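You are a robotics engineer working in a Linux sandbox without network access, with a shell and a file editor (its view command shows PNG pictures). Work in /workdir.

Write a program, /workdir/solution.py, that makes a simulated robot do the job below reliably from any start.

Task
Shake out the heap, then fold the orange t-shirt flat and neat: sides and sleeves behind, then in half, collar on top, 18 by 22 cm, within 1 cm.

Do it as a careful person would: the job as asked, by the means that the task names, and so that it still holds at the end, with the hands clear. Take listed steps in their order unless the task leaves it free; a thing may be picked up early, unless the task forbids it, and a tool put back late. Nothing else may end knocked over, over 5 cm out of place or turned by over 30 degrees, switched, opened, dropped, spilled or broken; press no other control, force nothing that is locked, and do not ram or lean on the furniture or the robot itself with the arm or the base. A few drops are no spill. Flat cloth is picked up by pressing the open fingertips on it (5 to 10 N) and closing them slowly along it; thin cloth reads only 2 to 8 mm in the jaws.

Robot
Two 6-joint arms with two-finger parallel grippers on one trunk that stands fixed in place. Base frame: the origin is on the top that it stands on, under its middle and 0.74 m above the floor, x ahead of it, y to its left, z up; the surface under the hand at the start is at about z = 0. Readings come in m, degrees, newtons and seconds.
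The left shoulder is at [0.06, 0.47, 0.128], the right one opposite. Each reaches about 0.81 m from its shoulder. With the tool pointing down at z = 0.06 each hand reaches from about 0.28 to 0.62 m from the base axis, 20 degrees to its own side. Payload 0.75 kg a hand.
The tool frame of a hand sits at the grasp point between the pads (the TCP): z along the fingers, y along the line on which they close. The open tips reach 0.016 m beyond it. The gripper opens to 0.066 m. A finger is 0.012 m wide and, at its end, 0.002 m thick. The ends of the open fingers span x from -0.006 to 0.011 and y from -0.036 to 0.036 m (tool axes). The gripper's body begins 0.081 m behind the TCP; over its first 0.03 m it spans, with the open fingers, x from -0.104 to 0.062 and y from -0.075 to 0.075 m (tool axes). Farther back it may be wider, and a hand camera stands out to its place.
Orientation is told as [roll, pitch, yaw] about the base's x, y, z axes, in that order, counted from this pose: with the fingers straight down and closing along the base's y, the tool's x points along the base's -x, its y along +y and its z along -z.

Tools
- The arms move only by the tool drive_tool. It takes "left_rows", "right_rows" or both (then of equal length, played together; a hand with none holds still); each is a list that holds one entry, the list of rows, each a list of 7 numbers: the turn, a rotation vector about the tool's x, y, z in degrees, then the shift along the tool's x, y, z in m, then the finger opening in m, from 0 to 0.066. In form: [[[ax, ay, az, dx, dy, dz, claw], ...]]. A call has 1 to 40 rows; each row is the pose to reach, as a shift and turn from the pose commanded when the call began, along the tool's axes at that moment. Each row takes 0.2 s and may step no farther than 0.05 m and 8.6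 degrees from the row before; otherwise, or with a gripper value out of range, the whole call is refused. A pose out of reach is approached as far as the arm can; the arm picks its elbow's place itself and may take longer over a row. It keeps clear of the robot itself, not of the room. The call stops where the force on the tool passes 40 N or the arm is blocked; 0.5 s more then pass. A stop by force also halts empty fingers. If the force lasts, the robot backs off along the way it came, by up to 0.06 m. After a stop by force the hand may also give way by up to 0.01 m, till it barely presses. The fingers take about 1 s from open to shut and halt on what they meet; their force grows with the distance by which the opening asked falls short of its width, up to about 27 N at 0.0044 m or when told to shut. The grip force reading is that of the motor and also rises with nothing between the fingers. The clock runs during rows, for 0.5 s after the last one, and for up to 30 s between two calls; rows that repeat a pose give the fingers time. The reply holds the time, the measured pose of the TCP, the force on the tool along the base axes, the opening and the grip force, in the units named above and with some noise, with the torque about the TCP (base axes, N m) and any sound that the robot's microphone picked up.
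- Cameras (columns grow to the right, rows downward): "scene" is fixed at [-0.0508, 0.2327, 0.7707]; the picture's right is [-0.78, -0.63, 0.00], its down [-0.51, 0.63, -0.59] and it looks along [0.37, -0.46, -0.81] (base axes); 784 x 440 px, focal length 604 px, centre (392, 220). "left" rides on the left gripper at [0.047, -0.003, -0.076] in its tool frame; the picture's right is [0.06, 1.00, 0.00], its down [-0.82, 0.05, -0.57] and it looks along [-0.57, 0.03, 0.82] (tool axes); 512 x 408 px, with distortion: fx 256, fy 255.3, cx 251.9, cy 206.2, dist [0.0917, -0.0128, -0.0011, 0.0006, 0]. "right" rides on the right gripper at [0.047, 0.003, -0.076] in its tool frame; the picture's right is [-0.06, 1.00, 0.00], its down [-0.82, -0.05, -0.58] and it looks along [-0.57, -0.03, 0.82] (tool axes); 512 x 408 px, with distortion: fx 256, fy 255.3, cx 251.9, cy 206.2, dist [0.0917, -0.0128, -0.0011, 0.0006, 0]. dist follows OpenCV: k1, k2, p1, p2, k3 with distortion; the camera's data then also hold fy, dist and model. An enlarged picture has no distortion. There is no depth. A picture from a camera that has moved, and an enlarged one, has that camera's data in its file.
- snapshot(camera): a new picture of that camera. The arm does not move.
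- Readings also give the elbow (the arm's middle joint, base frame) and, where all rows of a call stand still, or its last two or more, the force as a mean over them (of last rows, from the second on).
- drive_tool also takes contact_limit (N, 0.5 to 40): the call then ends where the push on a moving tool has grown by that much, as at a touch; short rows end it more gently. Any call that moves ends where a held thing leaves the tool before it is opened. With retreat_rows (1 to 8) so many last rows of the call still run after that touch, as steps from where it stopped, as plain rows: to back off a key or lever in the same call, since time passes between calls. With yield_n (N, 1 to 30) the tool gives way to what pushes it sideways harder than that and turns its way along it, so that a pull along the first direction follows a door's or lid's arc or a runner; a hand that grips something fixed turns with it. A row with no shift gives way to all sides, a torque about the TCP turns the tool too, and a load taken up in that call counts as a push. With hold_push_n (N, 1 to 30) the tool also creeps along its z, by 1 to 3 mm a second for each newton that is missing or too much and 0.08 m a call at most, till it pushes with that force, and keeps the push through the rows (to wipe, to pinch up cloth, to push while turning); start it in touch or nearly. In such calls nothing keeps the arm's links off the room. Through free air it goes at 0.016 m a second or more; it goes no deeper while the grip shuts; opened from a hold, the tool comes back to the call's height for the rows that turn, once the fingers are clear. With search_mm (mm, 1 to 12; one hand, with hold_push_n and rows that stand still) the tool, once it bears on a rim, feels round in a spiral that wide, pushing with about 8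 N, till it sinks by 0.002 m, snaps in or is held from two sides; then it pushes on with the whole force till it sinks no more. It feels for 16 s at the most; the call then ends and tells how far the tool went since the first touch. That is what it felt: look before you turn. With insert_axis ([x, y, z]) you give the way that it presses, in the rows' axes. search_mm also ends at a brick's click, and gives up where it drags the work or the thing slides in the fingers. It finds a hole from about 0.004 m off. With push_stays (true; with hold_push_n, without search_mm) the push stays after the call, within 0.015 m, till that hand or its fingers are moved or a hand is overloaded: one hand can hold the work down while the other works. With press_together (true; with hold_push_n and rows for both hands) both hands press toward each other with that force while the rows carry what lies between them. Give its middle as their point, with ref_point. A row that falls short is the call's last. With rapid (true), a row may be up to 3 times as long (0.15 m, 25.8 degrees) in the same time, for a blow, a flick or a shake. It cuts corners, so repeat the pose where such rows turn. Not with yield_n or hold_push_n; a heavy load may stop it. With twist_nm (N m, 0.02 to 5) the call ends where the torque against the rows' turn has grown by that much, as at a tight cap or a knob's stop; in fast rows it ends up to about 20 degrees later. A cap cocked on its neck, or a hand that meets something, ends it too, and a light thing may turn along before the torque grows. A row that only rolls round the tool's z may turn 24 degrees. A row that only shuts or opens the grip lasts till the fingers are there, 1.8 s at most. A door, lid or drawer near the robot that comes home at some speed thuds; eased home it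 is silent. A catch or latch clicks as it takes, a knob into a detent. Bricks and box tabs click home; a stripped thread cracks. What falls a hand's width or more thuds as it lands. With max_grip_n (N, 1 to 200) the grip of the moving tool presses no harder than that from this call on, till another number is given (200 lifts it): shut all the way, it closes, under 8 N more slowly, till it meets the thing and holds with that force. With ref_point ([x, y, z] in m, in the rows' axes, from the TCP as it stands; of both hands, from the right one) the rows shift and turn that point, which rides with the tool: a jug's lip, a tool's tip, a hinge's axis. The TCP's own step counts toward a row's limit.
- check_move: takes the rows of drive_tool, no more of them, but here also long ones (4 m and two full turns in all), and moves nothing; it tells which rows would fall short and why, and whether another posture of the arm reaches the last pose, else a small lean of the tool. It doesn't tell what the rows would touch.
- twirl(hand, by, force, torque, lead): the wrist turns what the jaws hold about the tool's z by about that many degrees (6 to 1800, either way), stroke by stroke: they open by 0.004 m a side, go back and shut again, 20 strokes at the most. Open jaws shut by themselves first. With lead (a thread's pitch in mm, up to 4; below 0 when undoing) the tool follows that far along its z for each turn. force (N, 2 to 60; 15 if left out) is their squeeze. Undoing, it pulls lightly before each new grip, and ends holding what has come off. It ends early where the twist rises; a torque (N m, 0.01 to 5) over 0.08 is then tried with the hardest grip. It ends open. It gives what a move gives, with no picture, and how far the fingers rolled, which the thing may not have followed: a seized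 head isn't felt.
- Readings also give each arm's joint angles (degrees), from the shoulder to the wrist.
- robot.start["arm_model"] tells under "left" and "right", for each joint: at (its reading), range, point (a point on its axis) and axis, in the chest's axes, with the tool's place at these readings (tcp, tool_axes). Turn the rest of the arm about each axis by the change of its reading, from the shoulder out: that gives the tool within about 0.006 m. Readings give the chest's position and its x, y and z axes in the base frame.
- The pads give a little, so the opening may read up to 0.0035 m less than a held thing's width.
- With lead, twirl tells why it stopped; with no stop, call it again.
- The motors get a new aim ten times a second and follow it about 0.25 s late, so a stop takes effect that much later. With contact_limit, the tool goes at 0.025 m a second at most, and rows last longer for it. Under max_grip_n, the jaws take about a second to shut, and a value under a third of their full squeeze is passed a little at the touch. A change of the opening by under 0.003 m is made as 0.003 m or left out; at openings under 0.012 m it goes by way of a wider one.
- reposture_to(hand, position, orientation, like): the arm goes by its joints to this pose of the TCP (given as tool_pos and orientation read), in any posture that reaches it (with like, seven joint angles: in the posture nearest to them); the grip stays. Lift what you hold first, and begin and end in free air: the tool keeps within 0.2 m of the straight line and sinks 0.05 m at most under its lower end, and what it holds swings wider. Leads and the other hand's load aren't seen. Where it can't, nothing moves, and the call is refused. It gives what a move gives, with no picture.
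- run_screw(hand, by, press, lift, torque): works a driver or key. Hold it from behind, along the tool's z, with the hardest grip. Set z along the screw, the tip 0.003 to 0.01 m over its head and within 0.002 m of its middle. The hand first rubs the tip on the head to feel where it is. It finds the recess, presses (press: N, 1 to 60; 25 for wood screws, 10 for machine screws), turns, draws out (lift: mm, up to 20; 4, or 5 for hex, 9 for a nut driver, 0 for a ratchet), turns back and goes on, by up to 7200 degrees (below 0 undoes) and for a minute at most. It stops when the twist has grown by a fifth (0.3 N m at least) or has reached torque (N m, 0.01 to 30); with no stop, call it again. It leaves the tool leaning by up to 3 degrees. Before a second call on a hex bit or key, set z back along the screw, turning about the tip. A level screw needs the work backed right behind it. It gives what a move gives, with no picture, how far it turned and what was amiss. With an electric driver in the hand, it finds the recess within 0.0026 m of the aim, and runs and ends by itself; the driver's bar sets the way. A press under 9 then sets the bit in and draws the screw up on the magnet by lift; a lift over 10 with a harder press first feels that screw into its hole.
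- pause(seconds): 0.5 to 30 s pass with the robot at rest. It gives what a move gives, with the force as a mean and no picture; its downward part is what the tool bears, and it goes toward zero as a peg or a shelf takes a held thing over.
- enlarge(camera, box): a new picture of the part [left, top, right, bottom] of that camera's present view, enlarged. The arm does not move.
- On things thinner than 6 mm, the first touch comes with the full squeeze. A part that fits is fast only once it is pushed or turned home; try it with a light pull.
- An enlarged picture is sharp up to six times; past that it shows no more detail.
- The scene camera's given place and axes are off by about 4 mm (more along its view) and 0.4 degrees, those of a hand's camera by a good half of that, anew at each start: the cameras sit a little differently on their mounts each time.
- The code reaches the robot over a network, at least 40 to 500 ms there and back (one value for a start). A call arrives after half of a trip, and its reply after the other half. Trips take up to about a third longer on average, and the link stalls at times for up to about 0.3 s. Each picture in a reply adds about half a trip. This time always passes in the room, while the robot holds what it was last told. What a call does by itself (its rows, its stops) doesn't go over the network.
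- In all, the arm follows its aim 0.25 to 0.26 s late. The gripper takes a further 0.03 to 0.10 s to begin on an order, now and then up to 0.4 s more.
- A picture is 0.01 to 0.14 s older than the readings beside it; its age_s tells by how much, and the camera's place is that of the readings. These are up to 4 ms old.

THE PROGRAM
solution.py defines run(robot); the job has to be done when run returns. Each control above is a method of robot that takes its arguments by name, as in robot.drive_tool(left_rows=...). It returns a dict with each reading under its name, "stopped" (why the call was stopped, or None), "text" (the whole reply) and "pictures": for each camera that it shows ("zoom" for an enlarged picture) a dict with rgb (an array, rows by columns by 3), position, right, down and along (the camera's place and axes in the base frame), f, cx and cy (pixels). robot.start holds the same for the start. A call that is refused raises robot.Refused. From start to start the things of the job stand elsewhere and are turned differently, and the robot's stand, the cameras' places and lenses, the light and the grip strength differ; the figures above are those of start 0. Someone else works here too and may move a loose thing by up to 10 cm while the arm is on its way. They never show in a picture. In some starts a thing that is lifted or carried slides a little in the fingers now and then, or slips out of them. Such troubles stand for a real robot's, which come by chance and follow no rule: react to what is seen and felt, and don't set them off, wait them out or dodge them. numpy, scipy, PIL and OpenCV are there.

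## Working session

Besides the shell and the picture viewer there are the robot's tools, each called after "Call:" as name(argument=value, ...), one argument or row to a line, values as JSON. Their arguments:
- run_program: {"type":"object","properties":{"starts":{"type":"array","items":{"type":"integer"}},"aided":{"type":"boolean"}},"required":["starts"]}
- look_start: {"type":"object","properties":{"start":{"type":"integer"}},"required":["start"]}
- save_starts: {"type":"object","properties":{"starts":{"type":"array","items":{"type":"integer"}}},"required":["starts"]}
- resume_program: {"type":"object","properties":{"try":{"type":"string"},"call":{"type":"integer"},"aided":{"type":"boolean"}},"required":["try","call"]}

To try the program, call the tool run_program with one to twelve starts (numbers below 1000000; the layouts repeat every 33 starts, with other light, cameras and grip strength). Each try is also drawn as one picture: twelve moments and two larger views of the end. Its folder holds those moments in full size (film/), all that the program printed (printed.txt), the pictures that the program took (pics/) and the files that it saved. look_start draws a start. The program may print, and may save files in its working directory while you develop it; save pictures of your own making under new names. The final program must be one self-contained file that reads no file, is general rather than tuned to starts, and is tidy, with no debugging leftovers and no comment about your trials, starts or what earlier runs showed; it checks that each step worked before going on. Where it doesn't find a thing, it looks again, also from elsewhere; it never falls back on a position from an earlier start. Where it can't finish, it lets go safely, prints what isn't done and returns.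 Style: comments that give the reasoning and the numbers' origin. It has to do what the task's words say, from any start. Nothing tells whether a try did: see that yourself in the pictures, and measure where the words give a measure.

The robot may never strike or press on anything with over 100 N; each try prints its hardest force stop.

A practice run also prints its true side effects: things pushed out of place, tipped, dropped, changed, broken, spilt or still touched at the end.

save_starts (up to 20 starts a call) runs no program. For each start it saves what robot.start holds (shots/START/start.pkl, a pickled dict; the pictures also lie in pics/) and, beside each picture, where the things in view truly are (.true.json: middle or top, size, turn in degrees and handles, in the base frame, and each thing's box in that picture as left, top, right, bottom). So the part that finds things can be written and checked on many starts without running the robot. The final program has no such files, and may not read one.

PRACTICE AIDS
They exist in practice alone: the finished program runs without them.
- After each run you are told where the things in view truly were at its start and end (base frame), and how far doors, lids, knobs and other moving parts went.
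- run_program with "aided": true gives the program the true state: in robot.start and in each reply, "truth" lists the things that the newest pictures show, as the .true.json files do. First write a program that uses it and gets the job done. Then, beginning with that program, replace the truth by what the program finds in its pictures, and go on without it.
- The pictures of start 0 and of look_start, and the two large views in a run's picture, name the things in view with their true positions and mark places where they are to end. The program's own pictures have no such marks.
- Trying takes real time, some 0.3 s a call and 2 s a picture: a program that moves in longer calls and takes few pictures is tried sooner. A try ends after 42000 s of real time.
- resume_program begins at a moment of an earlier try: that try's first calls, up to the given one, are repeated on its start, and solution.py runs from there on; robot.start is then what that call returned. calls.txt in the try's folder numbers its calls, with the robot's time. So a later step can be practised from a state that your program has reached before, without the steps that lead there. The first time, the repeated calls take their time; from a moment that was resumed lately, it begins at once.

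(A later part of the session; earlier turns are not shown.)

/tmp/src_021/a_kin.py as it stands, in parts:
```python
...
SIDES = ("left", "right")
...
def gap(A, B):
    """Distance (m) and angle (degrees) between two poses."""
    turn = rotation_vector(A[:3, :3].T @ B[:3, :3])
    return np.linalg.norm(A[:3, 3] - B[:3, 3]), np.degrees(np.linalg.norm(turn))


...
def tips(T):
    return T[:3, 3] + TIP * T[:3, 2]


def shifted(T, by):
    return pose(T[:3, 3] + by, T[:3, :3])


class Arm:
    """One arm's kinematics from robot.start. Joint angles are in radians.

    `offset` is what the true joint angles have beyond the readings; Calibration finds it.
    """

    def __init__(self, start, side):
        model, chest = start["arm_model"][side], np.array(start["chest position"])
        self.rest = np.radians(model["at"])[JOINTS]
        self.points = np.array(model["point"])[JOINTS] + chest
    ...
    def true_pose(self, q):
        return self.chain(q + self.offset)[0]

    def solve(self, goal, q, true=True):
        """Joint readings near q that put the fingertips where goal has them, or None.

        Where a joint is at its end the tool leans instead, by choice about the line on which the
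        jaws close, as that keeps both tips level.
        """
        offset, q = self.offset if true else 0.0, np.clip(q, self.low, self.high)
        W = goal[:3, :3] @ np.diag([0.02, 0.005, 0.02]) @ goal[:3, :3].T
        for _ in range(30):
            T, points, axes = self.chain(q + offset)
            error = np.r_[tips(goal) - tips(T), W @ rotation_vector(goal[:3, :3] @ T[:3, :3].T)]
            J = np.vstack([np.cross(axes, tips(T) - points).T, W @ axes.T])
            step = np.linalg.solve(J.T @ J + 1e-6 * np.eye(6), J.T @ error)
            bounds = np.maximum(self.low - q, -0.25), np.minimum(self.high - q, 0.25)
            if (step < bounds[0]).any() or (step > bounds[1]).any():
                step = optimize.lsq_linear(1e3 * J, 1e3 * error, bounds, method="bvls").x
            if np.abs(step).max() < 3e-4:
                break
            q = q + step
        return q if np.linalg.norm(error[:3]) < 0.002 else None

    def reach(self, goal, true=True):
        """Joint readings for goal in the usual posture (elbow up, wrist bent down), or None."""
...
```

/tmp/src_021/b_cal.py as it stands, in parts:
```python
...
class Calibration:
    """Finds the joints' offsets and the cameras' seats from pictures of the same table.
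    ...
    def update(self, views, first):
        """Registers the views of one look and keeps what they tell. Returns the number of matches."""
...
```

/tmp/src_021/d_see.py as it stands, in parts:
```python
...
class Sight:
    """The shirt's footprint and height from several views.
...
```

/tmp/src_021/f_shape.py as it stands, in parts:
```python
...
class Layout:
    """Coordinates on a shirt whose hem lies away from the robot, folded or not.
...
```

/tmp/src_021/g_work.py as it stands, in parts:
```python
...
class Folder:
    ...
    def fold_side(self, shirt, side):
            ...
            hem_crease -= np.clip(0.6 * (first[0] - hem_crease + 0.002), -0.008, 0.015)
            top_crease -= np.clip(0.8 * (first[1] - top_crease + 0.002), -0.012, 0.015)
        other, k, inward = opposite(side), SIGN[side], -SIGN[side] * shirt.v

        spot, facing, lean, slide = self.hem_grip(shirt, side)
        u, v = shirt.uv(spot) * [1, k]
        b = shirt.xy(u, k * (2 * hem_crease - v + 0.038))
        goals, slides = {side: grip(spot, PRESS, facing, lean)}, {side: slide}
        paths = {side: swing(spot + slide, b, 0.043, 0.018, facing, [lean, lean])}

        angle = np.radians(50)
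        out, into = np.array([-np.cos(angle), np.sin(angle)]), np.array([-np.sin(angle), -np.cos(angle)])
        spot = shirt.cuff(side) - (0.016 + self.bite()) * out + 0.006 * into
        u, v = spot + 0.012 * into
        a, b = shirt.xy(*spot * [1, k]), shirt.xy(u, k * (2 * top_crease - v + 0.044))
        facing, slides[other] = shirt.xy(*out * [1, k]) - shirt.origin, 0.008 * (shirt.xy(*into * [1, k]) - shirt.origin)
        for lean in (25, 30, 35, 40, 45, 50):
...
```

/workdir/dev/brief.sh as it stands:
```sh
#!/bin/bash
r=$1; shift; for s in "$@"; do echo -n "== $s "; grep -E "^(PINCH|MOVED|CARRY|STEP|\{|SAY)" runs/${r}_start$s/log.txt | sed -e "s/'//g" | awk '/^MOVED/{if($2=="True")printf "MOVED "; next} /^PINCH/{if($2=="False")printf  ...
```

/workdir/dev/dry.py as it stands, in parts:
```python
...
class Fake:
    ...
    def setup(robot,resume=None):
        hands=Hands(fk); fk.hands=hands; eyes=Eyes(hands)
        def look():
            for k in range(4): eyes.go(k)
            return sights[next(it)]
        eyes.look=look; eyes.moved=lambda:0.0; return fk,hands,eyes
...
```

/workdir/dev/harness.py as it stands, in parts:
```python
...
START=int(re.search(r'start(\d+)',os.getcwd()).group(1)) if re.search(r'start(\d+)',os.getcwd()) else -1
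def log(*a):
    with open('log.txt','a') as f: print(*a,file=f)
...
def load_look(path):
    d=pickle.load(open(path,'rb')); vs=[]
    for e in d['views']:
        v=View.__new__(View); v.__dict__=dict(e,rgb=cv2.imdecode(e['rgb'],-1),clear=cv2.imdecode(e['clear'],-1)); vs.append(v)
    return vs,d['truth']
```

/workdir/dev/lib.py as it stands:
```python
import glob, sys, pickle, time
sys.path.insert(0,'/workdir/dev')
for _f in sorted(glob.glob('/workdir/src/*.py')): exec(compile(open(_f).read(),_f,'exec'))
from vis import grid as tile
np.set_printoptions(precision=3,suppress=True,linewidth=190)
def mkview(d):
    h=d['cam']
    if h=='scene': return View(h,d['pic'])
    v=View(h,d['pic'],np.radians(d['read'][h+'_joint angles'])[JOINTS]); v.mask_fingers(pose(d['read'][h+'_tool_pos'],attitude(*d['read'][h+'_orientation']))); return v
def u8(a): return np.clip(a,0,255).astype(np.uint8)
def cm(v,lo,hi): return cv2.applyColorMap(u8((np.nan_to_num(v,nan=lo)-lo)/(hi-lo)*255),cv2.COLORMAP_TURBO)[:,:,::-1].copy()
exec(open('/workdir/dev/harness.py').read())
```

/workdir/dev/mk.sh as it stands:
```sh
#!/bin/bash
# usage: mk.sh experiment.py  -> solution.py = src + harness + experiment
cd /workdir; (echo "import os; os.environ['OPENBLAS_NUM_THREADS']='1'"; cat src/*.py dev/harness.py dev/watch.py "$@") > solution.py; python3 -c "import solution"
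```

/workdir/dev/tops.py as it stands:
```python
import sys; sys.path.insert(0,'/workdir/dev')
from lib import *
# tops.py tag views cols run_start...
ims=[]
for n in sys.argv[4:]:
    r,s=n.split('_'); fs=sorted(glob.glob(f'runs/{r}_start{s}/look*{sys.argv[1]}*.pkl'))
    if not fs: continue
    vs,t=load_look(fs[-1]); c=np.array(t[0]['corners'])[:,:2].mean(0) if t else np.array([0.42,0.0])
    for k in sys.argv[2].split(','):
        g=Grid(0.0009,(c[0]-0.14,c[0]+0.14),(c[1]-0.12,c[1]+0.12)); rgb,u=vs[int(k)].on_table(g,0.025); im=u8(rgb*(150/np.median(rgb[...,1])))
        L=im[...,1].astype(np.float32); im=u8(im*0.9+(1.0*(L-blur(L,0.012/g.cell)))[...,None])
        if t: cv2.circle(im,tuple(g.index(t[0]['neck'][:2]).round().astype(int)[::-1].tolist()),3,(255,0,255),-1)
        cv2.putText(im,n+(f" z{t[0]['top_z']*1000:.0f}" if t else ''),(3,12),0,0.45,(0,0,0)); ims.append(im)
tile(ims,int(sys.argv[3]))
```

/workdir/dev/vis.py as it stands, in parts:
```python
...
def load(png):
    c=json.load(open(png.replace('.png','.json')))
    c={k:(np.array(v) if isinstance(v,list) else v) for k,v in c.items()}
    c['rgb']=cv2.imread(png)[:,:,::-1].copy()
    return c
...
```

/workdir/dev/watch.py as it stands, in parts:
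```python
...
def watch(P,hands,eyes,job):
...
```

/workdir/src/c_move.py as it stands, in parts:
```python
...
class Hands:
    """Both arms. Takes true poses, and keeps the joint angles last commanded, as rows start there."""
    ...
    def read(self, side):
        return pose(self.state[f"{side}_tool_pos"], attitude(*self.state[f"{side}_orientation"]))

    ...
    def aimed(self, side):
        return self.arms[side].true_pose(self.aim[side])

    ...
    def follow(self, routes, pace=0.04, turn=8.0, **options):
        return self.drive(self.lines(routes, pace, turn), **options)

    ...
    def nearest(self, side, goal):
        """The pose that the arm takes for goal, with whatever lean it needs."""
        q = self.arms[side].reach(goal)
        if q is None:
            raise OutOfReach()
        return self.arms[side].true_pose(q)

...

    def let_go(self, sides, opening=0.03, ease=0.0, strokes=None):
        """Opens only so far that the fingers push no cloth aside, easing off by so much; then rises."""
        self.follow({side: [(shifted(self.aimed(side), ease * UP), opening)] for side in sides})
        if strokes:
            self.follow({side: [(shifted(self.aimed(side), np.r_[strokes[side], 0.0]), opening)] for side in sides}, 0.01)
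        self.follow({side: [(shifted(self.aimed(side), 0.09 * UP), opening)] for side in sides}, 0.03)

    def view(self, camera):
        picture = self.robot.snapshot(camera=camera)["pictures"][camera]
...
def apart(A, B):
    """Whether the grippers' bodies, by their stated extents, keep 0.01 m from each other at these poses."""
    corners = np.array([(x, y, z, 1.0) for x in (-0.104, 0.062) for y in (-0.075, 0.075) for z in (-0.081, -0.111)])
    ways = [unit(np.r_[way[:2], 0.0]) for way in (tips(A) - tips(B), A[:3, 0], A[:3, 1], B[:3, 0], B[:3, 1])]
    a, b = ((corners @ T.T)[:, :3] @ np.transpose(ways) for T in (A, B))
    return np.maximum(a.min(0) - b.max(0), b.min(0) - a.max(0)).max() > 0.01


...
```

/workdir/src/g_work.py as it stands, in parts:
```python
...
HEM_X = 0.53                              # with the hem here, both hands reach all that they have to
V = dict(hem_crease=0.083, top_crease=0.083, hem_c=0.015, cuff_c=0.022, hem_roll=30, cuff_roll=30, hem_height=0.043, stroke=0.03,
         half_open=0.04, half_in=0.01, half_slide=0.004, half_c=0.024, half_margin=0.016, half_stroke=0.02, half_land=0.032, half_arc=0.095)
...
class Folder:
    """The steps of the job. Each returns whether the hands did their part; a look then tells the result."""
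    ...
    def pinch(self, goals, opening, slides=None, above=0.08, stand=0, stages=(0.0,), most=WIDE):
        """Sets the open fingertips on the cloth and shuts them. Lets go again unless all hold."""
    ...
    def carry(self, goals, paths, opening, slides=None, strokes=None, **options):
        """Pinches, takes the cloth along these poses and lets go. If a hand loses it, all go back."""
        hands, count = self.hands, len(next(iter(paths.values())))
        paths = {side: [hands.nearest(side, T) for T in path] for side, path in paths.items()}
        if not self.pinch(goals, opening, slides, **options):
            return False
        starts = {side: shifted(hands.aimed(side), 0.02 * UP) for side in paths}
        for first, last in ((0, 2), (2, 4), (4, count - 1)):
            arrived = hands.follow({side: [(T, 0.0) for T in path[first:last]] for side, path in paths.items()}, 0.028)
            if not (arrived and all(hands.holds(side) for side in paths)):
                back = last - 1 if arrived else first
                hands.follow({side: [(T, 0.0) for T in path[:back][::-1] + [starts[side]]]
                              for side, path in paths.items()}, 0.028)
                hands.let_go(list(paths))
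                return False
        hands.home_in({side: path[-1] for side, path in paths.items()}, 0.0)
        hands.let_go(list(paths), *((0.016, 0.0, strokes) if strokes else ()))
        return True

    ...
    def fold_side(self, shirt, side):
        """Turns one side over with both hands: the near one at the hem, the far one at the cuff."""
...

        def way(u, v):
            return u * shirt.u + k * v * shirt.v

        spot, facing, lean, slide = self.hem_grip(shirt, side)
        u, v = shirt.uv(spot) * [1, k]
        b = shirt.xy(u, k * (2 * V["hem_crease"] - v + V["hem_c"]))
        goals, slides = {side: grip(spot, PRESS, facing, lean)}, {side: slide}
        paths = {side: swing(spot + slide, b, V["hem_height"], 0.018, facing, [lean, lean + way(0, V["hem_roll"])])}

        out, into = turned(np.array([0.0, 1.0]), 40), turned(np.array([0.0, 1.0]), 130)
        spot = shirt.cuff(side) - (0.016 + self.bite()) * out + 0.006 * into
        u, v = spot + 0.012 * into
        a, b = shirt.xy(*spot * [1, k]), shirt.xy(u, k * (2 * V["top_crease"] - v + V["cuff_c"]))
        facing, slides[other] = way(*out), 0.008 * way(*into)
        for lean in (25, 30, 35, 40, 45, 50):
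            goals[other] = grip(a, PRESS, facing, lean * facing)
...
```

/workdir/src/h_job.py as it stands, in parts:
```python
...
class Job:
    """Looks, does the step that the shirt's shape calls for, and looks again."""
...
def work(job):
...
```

View /tmp/m.png

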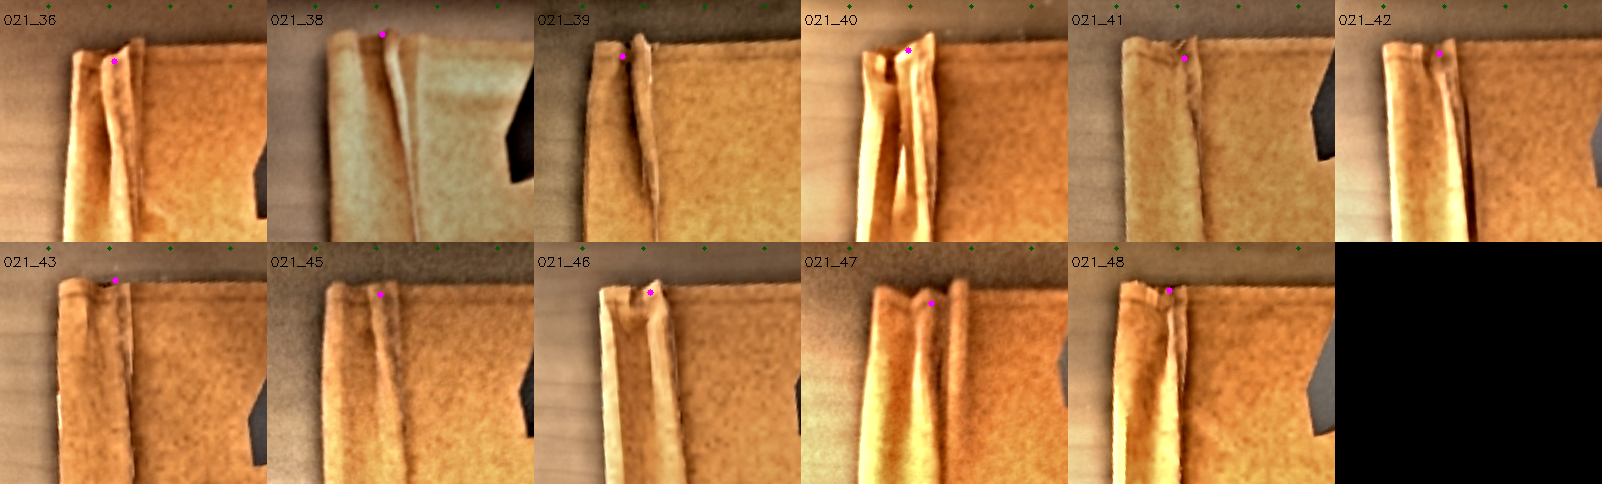

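```bash
cd /workdir; cat > /tmp/leanmax.py <<'E'
import sys; sys.path.insert(0,'/workdir/dev')
from lib import *
# the largest lean away from the plan, and the lowest body corner, in the moves of earlier runs
c=np.array([(x,y,z,1.0) for x in (-0.104,0.062) for y in (-0.075,0.075) for z in (-0.081,-0.111)])
st=pickle.load(open('/workdir/runs/012_start5/state/33.pkl','rb'))
for d in sorted(glob.glob('runs/02[01]_start*')):
    s=pickle.load(open(sorted(glob.glob(d+'/state/*.pkl'))[-1],'rb')); arms={k:Arm(s['start'],k) for k in SIDES}
    for k,a in arms.items(): a.offset=s['mean'][Calibration.FIRST[k]:Calibration.FIRST[k]+6]
    f=open(d+'/moves.pkl','rb'); Z=[]
    while True:
        try: n,kw,r,aim=pickle.load(f)
        except EOFError: break
        for k in SIDES:
            T=arms[k].true_pose(aim[k]); C=c@T.T; Z.append((C[:,2].min(),n,k,C[:,0].max(),np.degrees(np.arccos(-T[2,2]))))
    print(d[5:],min(Z),max(z[3] for z in Z).round(3))
E
python3 /tmp/leanmax.py
```

```text
020_start24 (np.float64(0.044874579029172426), 176, 'left', np.float64(0.2781097930345865), np.float64(39.98858822254909)) 0.584
020_start25 (np.float64(0.05227084708486803), 166, 'right', np.float64(0.2766926602248989), np.float64(37.71345155642659)) 0.581
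020_start26 (np.float64(0.05608815943138626), 176, 'left', np.float64(0.2896708197214758), np.float64(34.973667913816044)) 0.58
020_start27 (np.float64(0.0538601223522124), 184, 'left', np.float64(0.29058782202088373), np.float64(34.99773049396305)) 0.585
020_start28 (np.float64(0.05351522945029891), 176, 'left', np.float64(0.28751372728117397), np.float64(35.00067763475077)) 0.582
020_start29 (np.float64(0.060408835427947505), 153, 'right', np.float64(0.2870950776191049), np.float64(31.966157606118365)) 0.583
020_start30 (np.float64(0.03875384666311489), 188, 'left', np.float64(0.2702877197584831), np.float64(44.976154548710966)) 0.587
020_start31 (np.float64(0.0487188738758569), 188, 'left', np.float64(0.2621438722207904), np.float64(39.996864364644374)) 0.579
020_start33 (np.float64(0.05174337204821426), 176, 'left', np.float64(0.2890266420512736), np.float64(36.64220715092075)) 0.586
020_start34 (np.float64(0.04517850920360063), 176, 'left', np.float64(0.2832070078488918), np.float64(39.96962191170278)) 0.579
020_start35 (np.float64(0.05741660044415553), 185, 'left', np.float64(0.28421525143212023), np.float64(35.002862434511066)) 0.58
020_start44 (np.float64(0.05628463951177694), 176, 'left', np.float64(0.2865665155807573), np.float64(35.03420428636201)) 0.58
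021_start36 (np.float64(0.04627826961541602), 150, 'right', np.float64(0.2629052409713332), np.float64(39.92307996909456)) 0.582
021_start37 (np.float64(0.07163635326858299), 102, 'left', np.float64(0.3943707203936837), np.float64(20.60012872516636)) 0.517
021_start38 (np.float64(0.05252977080836019), 190, 'left', np.float64(0.27319956746148394), np.float64(37.26031802579566)) 0.583
021_start39 (np.float64(0.04833146497255541), 188, 'left', np.float64(0.28073355988623533), np.float64(39.90254524450272)) 0.587
021_start40 (np.float64(0.054000685223963334), 150, 'right', np.float64(0.2708910865376579), np.float64(35.366747083772154)) 0.588
021_start41 (np.float64(0.04185979480196424), 176, 'left', np.float64(0.2780930572252968), np.float64(41.79148784742536)) 0.583
021_start42 (np.float64(0.05393270776737268), 176, 'left', np.float64(0.28292555717616474), np.float64(37.06344521602409)) 0.584
021_start43 (np.float64(0.046261441815345555), 176, 'left', np.float64(0.2729477878297484), np.float64(39.98312680314678)) 0.578
021_start45 (np.float64(0.04514631338890836), 150, 'right', np.float64(0.269576365575096), np.float64(39.97970256651701)) 0.584
021_start46 (np.float64(0.045233074374389545), 176, 'left', np.float64(0.2749472790550106), np.float64(41.37488496883501)) 0.586
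021_start47 (np.float64(0.04459857108358876), 192, 'left', np.float64(0.26227003943537697), np.float64(42.24002247059008)) 0.581
021_start48 (np.float64(0.04704554646173876), 176, 'left', np.float64(0.2728018592739909), np.float64(39.987511461273)) 0.586
```

```bash
cd /workdir; python3 - <<'E'
p='src/a_kin.py'; s=open(p).read()
s=s.replace('''class Arm:
''','''def body(T):
    """The corners of the gripper's body at that pose, by its stated extents."""
    corners = [(x, y, z) for x in (-0.104, 0.062) for y in (-0.075, 0.075) for z in (-0.081, -0.111)]
    return np.array(corners) @ T[:3, :3].T + T[:3, 3]


class Arm:
''')
s=s.replace('''        jaws close, as that keeps both tips level.
''','''        jaws close, as that keeps both tips level, but not till its body comes near the table.
''')
s=s.replace("return q if np.linalg.norm(error[:3]) < 0.002 else None","return q if np.linalg.norm(error[:3]) < 0.002 and body(T)[:, 2].min() > 0.015 else None")
open(p,'w').write(s)
p='src/c_move.py'; s=open(p).read()
s=s.replace('''    """Whether the grippers' bodies, by their stated extents, keep 0.01 m from each other at these poses."""
    corners = np.array([(x, y, z, 1.0) for x in (-0.104, 0.062) for y in (-0.075, 0.075) for z in (-0.081, -0.111)])
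''','''    """Whether the grippers' bodies keep 0.01 m from each other at these poses."""
''')
s=s.replace("a, b = ((corners @ T.T)[:, :3] @ np.transpose(ways) for T in (A, B))","a, b = (body(T) @ np.transpose(ways) for T in (A, B))")
s=s.replace('''    def let_go(self, sides, opening=0.03, ease=0.0, strokes=None):''','''    def let_go(self, sides, opening=0.03, ease=0.0, onward=None):''')
s=s.replace('''        if strokes:
            self.follow({side: [(shifted(self.aimed(side), np.r_[strokes[side], 0.0]), opening)] for side in sides}, 0.01)
''','''        if onward:
            self.follow({side: [(onward[side], opening)] for side in sides}, 0.01)
''')
open(p,'w').write(s)
p='src/g_work.py'; s=open(p).read()
s=s.replace('''        if not self.pinch(goals, opening, slides, **options):
            return False
        starts''','''        if strokes:
            strokes = {side: hands.nearest(side, shifted(path[-1], np.r_[strokes[side], 0.0])) for side, path in paths.items()}
        if not self.pinch(goals, opening, slides, **options):
            return False
        starts''')
s=s.replace('''[lean, lean + way(0, V["hem_roll"])]''','[lean, lean]').replace(' hem_roll=30,',' hem_land=0.018,').replace('V["hem_height"], 0.018,','V["hem_height"], V["hem_land"],')
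open(p,'w').write(s)
E
cat > dev/x12.py <<'E'
def run(robot):
    P,hands,eyes=setup(robot); n=START%12; job=Job(hands,eyes); watch(P,hands,eyes,job)
    V.update(hem_height=(0.05,0.058,0.07)[n%3],cuff_roll=(20,40)[n//3%2],hem_land=(0.018,0.024)[n//6],half_stroke=(0.02,0.0)[n//2%2])
    V.update(zip(('half_open','half_in','half_slide'),((0.04,0.01,0.008),(0.046,0.015,0.006))[n%2]))
    log({k:V[k] for k in ('hem_height','hem_land','cuff_roll','half_open','half_stroke')})
    work(job)
E
python3 dev/dry.py dev/x12.py runs/021_start38/look*.pkl | tail -4; python3 dev/dry.py dev/x12.py runs/021_start47/look*.pkl | tail -4; bash dev/mk.sh dev/x12.py
```

```text
3 ok 842 4.1
The shirt is folded to 17.3 by 20.4 cm.
Not done: that is more than 1 cm off 18 by 22 cm.
5 ok 842 4.7
    return sights[next(it)]
                  ~~~~^^^^
StopIteration
```

```bash
cd /workdir; python3 dev/dry.py dev/x12.py runs/021_start47/look*.pkl | head -14 | cut -c1-150; bash dev/brief.sh 021 47
```

```text
STEP shake_out half 0.077 len 0.206 crooked 0.052 at [ 0.337 -0.13 ] turn 47.8 over 0.006 0.024 size [0.153 0.213] white 0 rect [0.161 0.241]
STEP open_collar half 0.156 len 0.304 crooked 0.006 at [ 0.548 -0.024] turn 5.5 over 0.077 0.096 size [0.41  0.299] white 0 rect [0.302 0.486]
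STEP spread_sleeves half 0.157 len 0.430 crooked 0.003 at [ 0.543 -0.016] turn 4.3 over 0.076 0.08 size [0.411 0.425] white 0 rect [0.431 0.47 ]
STEP pull_shoulders half 0.157 len 0.410 crooked 0.006 at [ 0.526 -0.011] turn 4.3 over 0.073 0.096 size [0.423 0.404] white 0 rect [0.412 0.483]
STEP pull_hem half 0.157 len 0.439 crooked 0.008 at [ 0.508 -0.007] turn 1.1 over 0.074 0.092 size [0.419 0.432] white 0 rect [0.441 0.48 ]
STEP fold_sidel half 0.156 len 0.440 crooked 0.005 at [ 0.529 -0.004] turn 0.5 over 0.075 0.091 size [0.42  0.434] white 0 rect [0.444 0.478]
STEP fold_sider half 0.120 len 0.439 crooked 0.006 at [ 0.526 -0.036] turn 0.6 over 0.007 0.093 size [0.305 0.433] white 0 rect [0.339 0.442]
STEP pull_shoulders half 0.086 len 0.437 crooked 0.003 at [ 0.524 -0.011] turn 6.7 over 0.003 0.028 size [0.178 0.43 ] white 0 rect [0.185 0.438]
STEP shake_out half 0.093 len 0.208 crooked 0.003 at [ 0.521 -0.005] turn 6.0 over 0.001 0.003 size [0.188 0.208] white 693 rect [0.19 0.21]
0 Traceback (most recent call last):
  File "/workdir/dev/dry.py", line 36, in <module>
    try: run(fk); print(START,'ok',fk.rows,round(time.time()-t0,1))
         ~~~^^^^
  File "<string>", line 6, in run
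== 47 SH(.079 .209 [.342,-.129] 46.3°) O(.156 .304 [.548,-.024] 5.5°) C(.157 .430 [.543,-.016] 4.3°) S(.157 .410 [.526,-.011] 4.3°) H(.157 .439 [.508,-.007] 1.1°) Fl(.156 .439 [.529,-.003] .2°) Fr(.120 .440 [.526,-.036] .9°) HALF(.087 .437 [.523,-.012] 7.3°) end(.094 .208 [.521,-.005] 6.5°) RECT [.192 .21]
```

```bash
cd /workdir; cat > /tmp/reach.py <<'E'
import sys; sys.path.insert(0,'/workdir/dev')
from lib import *
import os
def sight(f):
    c='/tmp/sights/'+f.replace('/','_'); os.makedirs('/tmp/sights',exist_ok=True)
    if not os.path.exists(c): pickle.dump(Sight(load_look(f)[0]).__dict__,open(c,'wb'))
    s=Sight.__new__(Sight); s.__dict__=pickle.load(open(c,'rb')); return s
def carry(goals,paths,opening,slides=None,strokes=None,**o):
    for side,path in paths.items():
        P=[goals[side]]+path+[shifted(path[-1],np.r_[strokes[side],0])]
        Q=[hands.arms[side].reach(T) for T in P]
        print('  ',side[0],*[' --' if q is None else f'{gap(a,hands.arms[side].true_pose(q))[1]:3.0f}' for a,q in zip(P,Q)],tips(P[-1])[:2],end='')
    print()
for d in sys.argv[1:]:
    s=pickle.load(open(sorted(glob.glob(d+'/state/*.pkl'))[-1],'rb'))
    class F: start=s['start']
    hands=Hands(F); f=Folder(hands,None); f.carry=carry
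    for k,a in hands.arms.items(): a.offset=s['mean'][Calibration.FIRST[k]:Calibration.FIRST[k]+6]
    V.update(cuff_roll=40,hem_height=0.07)
    for t,side in (('fold_sidel','left'),('fold_sider','right')):
        fs=glob.glob(f'{d}/look*{t}.pkl')
        if fs: print(d[5:],end=''); f.fold_side(Layout(sight(fs[0])),side)
E
python3 /tmp/reach.py runs/021_start*
```

```text
021_start36   l   0   0   0   0   0   0   0   0   0   0 [ 0.5 -0. ]   r   0   0   0   0   0   0   0   0   5   9 [ 0.171 -0.023]
021_start36   r   0   0   0   0   0   0   0   0   0   3 [0.504 0.011]   l   0   0   0   0   0   0   0   0   5   9 [0.177 0.035]
021_start38   l   0   0   0   0   0   0   0   0   0   1 [0.514 0.008]   r   0   0   0   0   0   0   0   0   1   4 [ 0.207 -0.057]
021_start38   r   0   0   0   0   0   0   0   0   0   5 [0.509 0.013]   l   0   0   0   0   0   0   0   0   2   5 [0.179 0.041]
021_start39   l   0   0   0   0   0   0   0   0   0   2 [0.51  0.001]   r   0   0   0   0   0   0   0   0   5   8 [ 0.18  -0.051]
021_start39   r   0   0   0   0   0   0   0   0   0   5 [0.513 0.008]   l   0   0   0   0   0   0   0   0   5   9 [0.191 0.053]
021_start40   l   0   0   0   0   0   0   0   0   0   0 [0.502 0.006]   r   0   0   0   0   0   0   0   0   4   7 [ 0.176 -0.031]
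021_start40   r   0   0   0   0   0   0   0   0   0   4 [0.512 0.005]   l   0   0   0   0   0   0   0   0   2   5 [0.206 0.049]
021_start41   l   0   0   0   0   0   0   0   0   0   5 [ 0.512 -0.006]   r   0   0   0   0   0   0   0   0   5   9 [ 0.19  -0.051]
021_start41   r   0   0   0   0   0   0   0   0   0   3 [0.515 0.004]   l   1   0   0   0   0   0   0   0   1   3 [0.192 0.048]
021_start42   l   0   0   0   0   0   0   0   0   0   1 [0.51  0.004]   r   0   0   0   0   0   0   0   0   2   5 [ 0.191 -0.041]
021_start42   r   0   0   0   0   0   0   0   0   0   8 [0.52  0.012]   l   0   0   0   0   0   0   0   0   2   5 [0.193 0.061]
021_start43   l   0   0   0   0   0   0   0   0   0   3 [ 0.512 -0.002]   r   0   0   0   0   0   0   0   0   3   6 [ 0.19  -0.044]
021_start43   r   0   0   0   0   0   0   0   0   0   2 [0.508 0.002]   l   0   0   0   0   0   0   0   0   2   5 [0.19  0.042]
021_start45   l   0   0   0   0   0   0   0   0   0   0 [0.51  0.007]   r   0   0   0   0   0   0   0   0   3   6 [ 0.187 -0.04 ]
021_start45   r   0   0   0   0   0   0   0   0   0   6 [0.513 0.014]   l   0   0   0   0   0   0   0   0   2   5 [0.181 0.049]
021_start46   l   0   0   0   0   0   0   0   0   0   1 [0.507 0.002]   r   0   0   0   0   0   0   0   0   5   8 [ 0.191 -0.041]
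021_start46   r   0   0   0   0   0   0   0   0   0   0 [ 0.507 -0.005]   l   0   0   0   0   0   0   0   0   4   7 [0.184 0.039]
021_start47   l   0   0   0   0   0   0   0   0   0   0 [0.503 0.001]   r   0   0   0   0   0   0   0   0   3   6 [ 0.181 -0.041]
021_start47   r   0   0   0   0   0   0   0   0   0   1 [0.505 0.005]   l   0   0   0   0   0   0   0   0   2   5 [0.171 0.033]
021_start48   l   0   0   0   0   0   0   0   0   0   0 [0.508 0.006]   r   0   0   0   0   0   0   0   0   5   8 [ 0.181 -0.05 ]
021_start48   r   0   0   0   0   0   0   0   0   0   3 [0.508 0.007]   l   0   0   0   0   0   0   0   0   2   4 [0.185 0.047]
```

Call:
run_program(
  starts=[49,50,51,52,53,54,55,56,57,58,59,60],
  aided=true,
)

```text
start 49: the program ran to its end; ended at 367 s after 227 calls; force stops 0; side effects: none; picture: runs/022_start49/film.png
truly, at the start (base frame, m): orange t-shirt middle [0.253, 0.056, 0.032], its own corners (two of the hem, then the upper outer ends) [[0.174, 0.051, 0.001], [0.246, 0.06, 0.001], [0.304, -0.042, 0.001], [0.197, 0.132, 0.001]], the middle of its top edge [0.337, 0.035, 0.005], 21% lying open
truly, at the end (base frame, m): orange t-shirt middle [0.417, 0.007, 0.015], its own corners (two of the hem, then the upper outer ends) [[0.536, 0.009, 0.016], [0.537, -0.029, 0.021], [0.385, 0.063, 0.014], [0.416, -0.026, 0.013]], the middle of its top edge [0.465, 0.0, 0.039], 26% lying open
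The shirt is folded to 17.2 by 22.3 cm.

start 50: the program ran to its end; ended at 331 s after 227 calls; force stops 0; side effects: none; picture: runs/022_start50/film.png
truly, at the start (base frame, m): orange t-shirt middle [0.304, 0.056, 0.032], its own corners (two of the hem, then the upper outer ends) [[0.226, 0.04, 0.001], [0.297, 0.058, 0.001], [0.367, -0.035, 0.001], [0.238, 0.124, 0.001]], the middle of its top edge [0.39, 0.045, 0.005], 21% lying open
truly, at the end (base frame, m): orange t-shirt middle [0.416, 0.011, 0.016], its own corners (two of the hem, then the upper outer ends) [[0.543, 0.023, 0.014], [0.548, -0.003, 0.021], [0.394, 0.061, 0.009], [0.403, -0.032, 0.021]], the middle of its top edge [0.481, 0.014, 0.025], 25% lying open
The shirt is folded to 16.2 by 22.7 cm.
Not done: that is more than 1 cm off 18 by 22 cm.

start 51: the program ran to its end; ended at 367 s after 227 calls; force stops 0; side effects: none; picture: runs/022_start51/film.png
truly, at the start (base frame, m): orange t-shirt middle [0.234, 0.025, 0.032], its own corners (two of the hem, then the upper outer ends) [[0.155, 0.035, 0.001], [0.228, 0.029, 0.001], [0.264, -0.082, 0.001], [0.194, 0.11, 0.001]], the middle of its top edge [0.312, -0.014, 0.005], 20% lying open
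truly, at the end (base frame, m): orange t-shirt middle [0.418, 0.004, 0.014], its own corners (two of the hem, then the upper outer ends) [[0.53, 0.031, 0.018], [0.531, -0.016, 0.015], [0.412, 0.025, 0.012], [0.427, -0.022, 0.02]], the middle of its top edge [0.494, -0.008, 0.015], 27% lying open
The shirt is folded to 18.1 by 22.5 cm.

start 52: the program ran to its end; ended at 176 s after 136 calls; force stops 0; side effects: none; picture: runs/022_start52/film.png
truly, at the start (base frame, m): orange t-shirt middle [0.334, 0.101, 0.032], its own corners (two of the hem, then the upper outer ends) [[0.256, 0.117, 0.001], [0.329, 0.106, 0.001], [0.357, -0.007, 0.001], [0.301, 0.19, 0.001]], the middle of its top edge [0.41, 0.058, 0.005], 21% lying open
truly, at the end (base frame, m): orange t-shirt middle [0.215, -0.02, 0.009], its own corners (two of the hem, then the upper outer ends) [[0.414, -0.04, 0.004], [0.223, -0.18, 0.013], [0.176, -0.218, 0.011], [0.218, 0.222, 0.003]], the middle of its top edge [0.092, 0.01, 0.002], 64% lying open
Not done: the shirt is not folded; the step 'stretch' was as far as it got.

start 53: the program ran to its end; ended at 335 s after 227 calls; force stops 0; side effects: none; picture: runs/022_start53/film.png
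truly, at the start (base frame, m): orange t-shirt middle [0.257, 0.031, 0.032], its own corners (two of the hem, then the upper outer ends) [[0.179, 0.019, 0.001], [0.25, 0.034, 0.001], [0.316, -0.062, 0.001], [0.195, 0.103, 0.001]], the middle of its top edge [0.343, 0.017, 0.005], 21% lying open
truly, at the end (base frame, m): orange t-shirt middle [0.412, 0.001, 0.014], its own corners (two of the hem, then the upper outer ends) [[0.525, 0.01, 0.009], [0.536, -0.015, 0.02], [0.391, 0.049, 0.009], [0.418, -0.024, 0.021]], the middle of its top edge [0.495, -0.008, 0.018], 26% lying open
The shirt is folded to 17.3 by 22.0 cm.

start 54: the program ran to its end; ended at 320 s after 227 calls; force stops 0; side effects: none; picture: runs/022_start54/film.png
truly, at the start (base frame, m): orange t-shirt middle [0.285, 0.051, 0.032], its own corners (two of the hem, then the upper outer ends) [[0.206, 0.057, 0.001], [0.279, 0.055, 0.001], [0.32, -0.054, 0.001], [0.242, 0.135, 0.001]], the middle of its top edge [0.365, 0.017, 0.005], 20% lying open
truly, at the end (base frame, m): orange t-shirt middle [0.408, -0.002, 0.016], its own corners (two of the hem, then the upper outer ends) [[0.531, 0.005, 0.012], [0.533, -0.014, 0.015], [0.381, 0.056, 0.013], [0.399, -0.044, 0.033]], the middle of its top edge [0.477, -0.019, 0.021], 25% lying open
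The shirt is folded to 16.0 by 22.3 cm.
Not done: that is more than 1 cm off 18 by 22 cm.

start 55: the program ran to its end; ended at 337 s after 227 calls; force stops 0; side effects: none; picture: runs/022_start55/film.png
truly, at the start (base frame, m): orange t-shirt middle [0.236, 0.07, 0.032], its own corners (two of the hem, then the upper outer ends) [[0.158, 0.055, 0.001], [0.229, 0.072, 0.001], [0.297, -0.022, 0.001], [0.172, 0.139, 0.001]], the middle of its top edge [0.322, 0.058, 0.005], 21% lying open
truly, at the end (base frame, m): orange t-shirt middle [0.412, 0.011, 0.016], its own corners (two of the hem, then the upper outer ends) [[0.539, 0.017, 0.012], [0.538, -0.007, 0.018], [0.394, 0.058, 0.015], [0.404, -0.034, 0.014]], the middle of its top edge [0.475, -0.002, 0.016], 27% lying open
The shirt is folded to 17.0 by 22.4 cm.

start 56: the program ran to its end; ended at 849 s after 555 calls; force stops 0; side effects: none; picture: runs/022_start56/film.png
truly, at the start (base frame, m): orange t-shirt middle [0.333, 0.027, 0.032], its own corners (two of the hem, then the upper outer ends) [[0.256, 0.045, 0.001], [0.328, 0.032, 0.001], [0.354, -0.081, 0.001], [0.302, 0.116, 0.001]], the middle of its top edge [0.408, -0.018, 0.005], 21% lying open
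truly, at the end (base frame, m): orange t-shirt middle [0.312, 0.004, 0.006], its own corners (two of the hem, then the upper outer ends) [[0.527, 0.154, 0.002], [0.53, -0.145, 0.014], [0.205, -0.221, 0.017], [0.193, 0.24, 0.009]], the middle of its top edge [0.218, 0.004, 0.002], 82% lying open
Not done: the shirt does not open flat, so it is not folded.

start 57: the program ran to its end; ended at 392 s after 227 calls; force stops 0; side effects: none; picture: runs/022_start57/film.png
truly, at the start (base frame, m): orange t-shirt middle [0.303, 0.001, 0.032], its own corners (two of the hem, then the upper outer ends) [[0.232, -0.035, 0.001], [0.295, 0.001, 0.001], [0.388, -0.07, 0.001], [0.222, 0.049, 0.001]], the middle of its top edge [0.389, 0.013, 0.005], 20% lying open
truly, at the end (base frame, m): orange t-shirt middle [0.41, -0.002, 0.015], its own corners (two of the hem, then the upper outer ends) [[0.532, 0.027, 0.022], [0.54, 0.002, 0.013], [0.382, 0.035, 0.016], [0.405, -0.054, 0.013]], the middle of its top edge [0.467, -0.007, 0.016], 26% lying open
The shirt is folded to 16.5 by 22.9 cm.
Not done: that is more than 1 cm off 18 by 22 cm.

start 58: the program ran to its end; ended at 452 s after 251 calls; force stops 0; side effects: none; picture: runs/022_start58/film.png
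truly, at the start (base frame, m): orange t-shirt middle [0.264, -0.094, 0.032], its own corners (two of the hem, then the upper outer ends) [[0.185, -0.089, 0.001], [0.258, -0.09, 0.001], [0.301, -0.198, 0.001], [0.219, -0.011, 0.001]], the middle of its top edge [0.344, -0.127, 0.005], 21% lying open
truly, at the end (base frame, m): orange t-shirt middle [0.407, 0.007, 0.016], its own corners (two of the hem, then the upper outer ends) [[0.516, 0.024, 0.02], [0.534, -0.002, 0.02], [0.367, 0.058, 0.016], [0.403, -0.03, 0.017]], the middle of its top edge [0.482, -0.012, 0.011], 25% lying open
The shirt is folded to 16.2 by 22.4 cm.
Not done: that is more than 1 cm off 18 by 22 cm.

start 59: the program ran to its end; ended at 370 s after 247 calls; force stops 0; side effects: none; picture: runs/022_start59/film.png
truly, at the start (base frame, m): orange t-shirt middle [0.267, 0.017, 0.032], its own corners (two of the hem, then the upper outer ends) [[0.189, 0.005, 0.001], [0.26, 0.02, 0.001], [0.326, -0.076, 0.001], [0.205, 0.089, 0.001]], the middle of its top edge [0.353, 0.003, 0.005], 21% lying open
truly, at the end (base frame, m): orange t-shirt middle [0.425, 0.004, 0.016], its own corners (two of the hem, then the upper outer ends) [[0.543, 0.028, 0.018], [0.548, 0.008, 0.017], [0.399, 0.047, 0.015], [0.433, -0.041, 0.013]], the middle of its top edge [0.492, -0.01, 0.01], 26% lying open
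The shirt is folded to 17.0 by 22.4 cm.

start 60: the program ran to its end; ended at 356 s after 247 calls; force stops 0; side effects: none; picture: runs/022_start60/film.png
truly, at the start (base frame, m): orange t-shirt middle [0.328, 0.039, 0.032], its own corners (two of the hem, then the upper outer ends) [[0.249, 0.034, 0.001], [0.321, 0.043, 0.001], [0.378, -0.059, 0.001], [0.272, 0.116, 0.001]], the middle of its top edge [0.412, 0.017, 0.005], 21% lying open
truly, at the end (base frame, m): orange t-shirt middle [0.402, 0.007, 0.016], its own corners (two of the hem, then the upper outer ends) [[0.523, 0.013, 0.02], [0.538, -0.004, 0.016], [0.351, 0.052, 0.015], [0.411, -0.008, 0.026]], the middle of its top edge [0.473, 0.0, 0.02], 26% lying open
The shirt is folded to 16.1 by 23.4 cm.
Not done: that is more than 1 cm off 18 by 22 cm.
```

```bash
cd /workdir; bash dev/brief.sh 022 {49..60}; python3 dev/edges.py 022 {49..60}; python3 dev/halfan.py 022_{49,50,51,53,54,55,57,58,59,60}; rm -f /tmp/m.png; python3 dev/tops.py end 5 5 022_{49,50,51,53,54,55,57,58,59,60}
```

```text
== 49 {hem_height: .058, hem_land: .018, cuff_roll: 20, half_open: .046, half_stroke: .02}
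SH(.073 .233 [.319,-.035] 5.9°) O(.158 .312 [.541,-.023] 9.5°) C(.158 .422 [.524,-.03] 12.9°) S(.159 .410 [.515,-.027] 14.1°) H(.159 .414 [.484,.002] 1.7°) Fl(.159 .428 [.527,.004] -1.1°) Fr(.117 .431 [.527,-.047] 4.5°) HALF(.074 .436 [.537,.003] .4°) end(.085 .222 [.539,-.007] 4.2°) RECT [.174 .227]
== 50 {hem_height: .07, hem_land: .018, cuff_roll: 20, half_open: .04, half_stroke: .0}
SH(.073 .232 [.382,-.025] 43.8°) O(.158 .304 [.545,-.023] 6.4°) C(.158 .423 [.538,-.015] 6.1°) S(.158 .416 [.532,-.016] 6.7°) H(.158 .431 [.504,.003] .7°) Fl(.157 .432 [.532,-.004] 1.9°) Fr(.115 .435 [.532,-.038] 2.3°) HALF(.073 .432 [.532,.017] -1.9°) end(.078 .235 [.559,.01] .4°) RECT [.167 .229]
== 51 {hem_height: .05, hem_land: .018, cuff_roll: 40, half_open: .046, half_stroke: .0}
SH(.078 .204 [.316,-.021] 32.2°) O(.158 .302 [.543,-.026] 2.3°) C(.158 .429 [.524,-.034] 5.0°) S(.159 .422 [.52,-.035] 5.3°) H(.159 .431 [.495,-.013] 3.2°) Fl(.156 .435 [.529,-.002] 1.8°) Fr(.116 .440 [.528,-.043] 4.0°) HALF(.083 .445 [.538,.005] .4°) end(.089 .224 [.548,.007] -.9°) RECT [.184 .23]
== 52 {hem_height: .058, hem_land: .018, cuff_roll: 40, half_open: .04, half_stroke: .02}
SH(.077 .206 [.418,.054] 36.9°) O(.157 .289 [.532,-.026] 4.9°) stretch(.141 .308 [.393,-.024] 5.1°) stretch(.139 .310 [.394,-.022] 4.6°) stretch(.142 .315 [.397,-.025] -2.8°) stretch(.143 .315 [.393,-.027] 18.2°) stretch(.144 .315 [.393,-.028] 18.4°) stretch(.142 .317 [.395,-.029] 18.0°) 
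== 53 {hem_height: .07, hem_land: .018, cuff_roll: 40, half_open: .046, half_stroke: .02}
SH(.075 .232 [.335,-.05] 45.2°) O(.157 .306 [.541,-.03] 7.3°) C(.157 .425 [.523,-.03] 9.3°) S(.158 .415 [.518,-.031] 1.2°) H(.158 .432 [.486,.001] 2.1°) Fl(.158 .434 [.529,-.007] 1.7°) Fr(.118 .441 [.532,-.047] 3.5°) HALF(.080 .437 [.532,.002] -.4°) end(.085 .221 [.541,-.003] .0°) RECT [.176 .225]
== 54 {hem_height: .05, hem_land: .024, cuff_roll: 20, half_open: .04, half_stroke: .0}
SH(.078 .208 [.363,0.] 33.9°) O(.156 .314 [.546,-.019] 8.6°) C(.157 .425 [.54,-.016] 9.6°) S(.158 .406 [.525,-.016] 9.9°) H(.157 .425 [.487,.012] -.1°) Fl(.157 .436 [.531,-.001] .5°) Fr(.120 .433 [.529,-.034] .6°) HALF(.077 .431 [.529,.001] -.1°) end(.080 .221 [.537,0.] -1.5°) RECT [.162 .228]
== 55 {hem_height: .058, hem_land: .024, cuff_roll: 20, half_open: .046, half_stroke: .0}
SH(.073 .226 [.305,-.01] 46.1°) O(.157 .293 [.539,-.022] 1.7°) C(.157 .419 [.519,-.026] 2.5°) S(.158 .409 [.509,-.031] 4.1°) H(.159 .431 [.487,-.015] 3.8°) Fl(.157 .432 [.531,-0.] 1.2°) Fr(.121 .437 [.532,-.032] 2.0°) HALF(.079 .435 [.535,.005] .9°) end(.083 .224 [.544,.001] 2.2°) RECT [.175 .227]
== 56 {hem_height: .07, hem_land: .024, cuff_roll: 20, half_open: .04, half_stroke: .02}
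SH(.078 .205 [.413,-.03] 37.4°) O(.157 .297 [.542,-.022] 2.4°) CF O(.158 .290 [.531,-.02] 2.0°) CF O(.159 .293 [.524,-.023] 2.5°) CF O(.159 .293 [.517,-.026] 3.0°) stretch(.154 .327 [.381,.047] -8.1°) stretch(.144 .410 [.527,.012] -5.8°) SH(.144 .426 [.549,-.004] -1.0°) stretch(.153 .336 [.565,.015] -9.6°) O(.151 .332 [.593,.006] -3.4°) CF O(.152 .332 [.584,.005] -3.7°) CF stretch(.151 .336 [.583,.005] -4.5°) SH(.150 .343 [.597,.004] -4.0°) O(.158 .330 [.578,.004] 1.2°) CF O(.157 .326 [.568,.012] -1.2°) CF O(.157 .324 [.552,.016] -1.9°) CF O(.158 .319 [.537,.02] -2.9°) O(.159 .296 [.386,.004] -.3°) CF O(.158 .292 [.375,.017] -3.8°) CF stretch(.158 .290 [.362,.029] -6.5°) stretch(.156 .361 [.528,0.] -.1°) fail(.157 .362 [.533,-.001] -.3°) RECT [.369 .476]
== 57 {hem_height: .05, hem_land: .024, cuff_roll: 40, half_open: .046, half_stroke: .02}
SH(.072 .233 [.4,-.062] 31.4°) O(.158 .309 [.538,-.022] 9.4°) C(.158 .424 [.523,-.022] 1.5°) S(.160 .415 [.514,-.026] 11.4°) H(.159 .431 [.478,-.005] 3.2°) Fl(.158 .431 [.529,-.002] 1.1°) Fr(.119 .432 [.528,-.031] -.3°) HALF(.079 .435 [.533,-.001] .2°) end(.081 .232 [.548,.009] -4.4°) RECT [.167 .236]
== 58 {hem_height: .058, hem_land: .024, cuff_roll: 40, half_open: .04, half_stroke: .0}
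SH(.079 .205 [.343,-.15] 33.6°) O(.158 .302 [.544,-.019] 5.5°) C(.158 .428 [.538,-.011] 5.5°) S(.158 .407 [.518,-.015] 7.0°) H(.157 .431 [.484,-.001] 1.2°) Fl(.157 .432 [.531,-.006] 2.4°) Fr(.116 .433 [.531,-.039] 2.9°) HALF(.076 .431 [.533,-.007] 2.8°) end(.080 .225 [.545,-.007] 2.9°) RECT [.164 .23]
== 59 {hem_height: .07, hem_land: .024, cuff_roll: 40, half_open: .046, half_stroke: .0}
SH(.074 .233 [.339,-.066] 47.3°) O(.158 .304 [.545,-.019] 4.9°) C(.158 .425 [.538,-.018] 5.9°) S(.159 .416 [.533,-.017] 5.6°) H(.159 .429 [.508,-.001] .5°) Fl(.159 .433 [.528,-.001] .3°) Fr(.120 .435 [.532,-.031] .1°) HALF(.079 .437 [.538,.004] -1.0°) end(.082 .222 [.55,.013] -2.8°) RECT [.176 .232]
== 60 {hem_height: .05, hem_land: .018, cuff_roll: 20, half_open: .04, half_stroke: .02}
SH(.074 .233 [.405,-.047] 48.5°) O(.156 .301 [.544,-.025] 4.4°) C(.157 .430 [.525,-.007] 3.2°) S(.158 .414 [.517,-.007] 3.8°) H(.157 .434 [.495,.005] .9°) Fl(.157 .437 [.529,-.007] 3.0°) Fr(.116 .440 [.531,-.036] .9°) HALF(.076 .434 [.527,.017] -3.9°) end(.079 .229 [.545,.011] -1.6°) RECT [.163 .242]
 49 first  58  76  78  78  82  84  74  71  72  61 z43 | strip 139 143 149 153 155 157 157 157 161 147 z49 | end 162 168 172 172 168 len 218 214 222 218 220 true 169 215 166 214 z46
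 50 first  59  66  77  75  79  81  73  73  74  72 z42 | strip 135 139 147 151 153 155 155 159 164 159 z40 | end 139 147 163 163 155 len 221 225 221 223 221 true 226 140 226 155 z57
 51 first  56  63  74  80  88  90  80  79  81  80 z28 | strip 149 159 165 171 177 175 179 177 185 185 z36 | end 163 174 183 181 183 len 213 215 227 217 227 true 210 169 209 178 z56
 52
 53 first  62  71  84  81  86  87  80  79  87  88 z30 | strip 159 159 165 163 167 167 165 167 179 181 z39 | end 157 169 169 173 175 len 217 215 211 219 219 true 213 164 215 176 z40
 54 first  83  83  79  79  79  81  76  76  80  80 z28 | strip 157 157 155 155 151 151 149 147 149 145 z41 | end 159 161 159 159 157 len 219 215 214 224 219 true 218 156 217 152 z52
 55 first  76  83  87  87  89  88  83  80  80  75 z39 | strip 149 155 159 161 163 165 167 167 169 169 z40 | end 155 161 167 169 167 len 227 221 215 223 225 true 218 156 216 174 z49
 56
 57 first  79  79  79  81  81  83  79  80  86  82 z28 | strip 159 157 157 157 159 161 159 159 165 163 z45 | end 160 168 164 162 164 len 230 221 216 224 225 true 222 162 228 161 z47
 58 first  72  72  72  80  79  83  73  73  77  71 z41 | strip 149 149 151 153 157 157 155 157 163 158 z45 | end 153 157 155 164 162 len 213 211 215 227 218 true 224 152 208 154 z50
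 59 first  75  83  81  83  83  87  85  85  91  91 z25 | strip 159 157 157 157 159 157 163 164 171 171 z38 | end 163 171 169 161 161 len 214 212 209 221 232 true 219 161 206 165 z52
 60 first  61  73  75  75  77  77  74  74  77  85 z37 | strip 149 153 152 153 157 156 158 159 166 174 z35 | end 155 162 163 159 155 len 219 221 217 233 241 true 229 153 219 155 z48
022_49 hem 530->536 (+6) neck0 119 neck1 465 crease 326 len 210 pinch x 150 123 z 7 6 land x 455 483 z 96 94 mid 303 crease-mid 23 w 4.2/3.5 16.3/16.3
022_50 hem 519->546 (+27) neck0 116 neck1 481 crease 328 len 217 pinch x 135 120 z 7 8 land x 441 463 z 97 93 mid 290 crease-mid 39 w 3.8/3.2 15.7/15.7
022_51 hem 518->530 (+12) neck0 112 neck1 494 crease 328 len 202 pinch x 132 132 z 6 7 land x 459 461 z 98 96 mid 296 crease-mid 32 w 3.7/3.7 15.5/16.4
022_53 hem 520->530 (+10) neck0 112 neck1 495 crease 324 len 207 pinch x 139 118 z 7 7 land x 457 481 z 96 95 mid 298 crease-mid 25 w 3.6/1.8 15.5/15.8
022_54 hem 526->532 (+6) neck0 116 neck1 477 crease 320 len 212 pinch x 130 114 z 7 7 land x 447 462 z 96 95 mid 288 crease-mid 31 w 3.6/2.3 15.8/16.1
022_55 hem 528->538 (+10) neck0 118 neck1 475 crease 328 len 210 pinch x 132 127 z 6 6 land x 456 451 z 97 95 mid 291 crease-mid 37 w 3.6/2.7 15.5/15.8
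022_57 hem 521->536 (+15) neck0 113 neck1 467 crease 320 len 216 pinch x 130 129 z 6 7 land x 467 467 z 96 95 mid 298 crease-mid 22 w 3.9/4.2 15.7/16.0
022_58 hem 516->525 (+9) neck0 113 neck1 482 crease 319 len 206 pinch x 129 114 z 7 7 land x 458 463 z 95 95 mid 291 crease-mid 28 w 6.7/2.1 16.1/16.1
022_59 hem 530->546 (+15) neck0 119 neck1 492 crease 337 len 209 pinch x 131 126 z 6 7 land x 458 465 z 97 95 mid 295 crease-mid 42 w 3.7/3.5 15.8/16.3
022_60 hem 512->530 (+18) neck0 106 neck1 473 crease 313 len 218 pinch x 127 113 z 6 7 land x 452 485 z 97 94 mid 294 crease-mid 19 w 8.2/2.1 16.3/16.1
```

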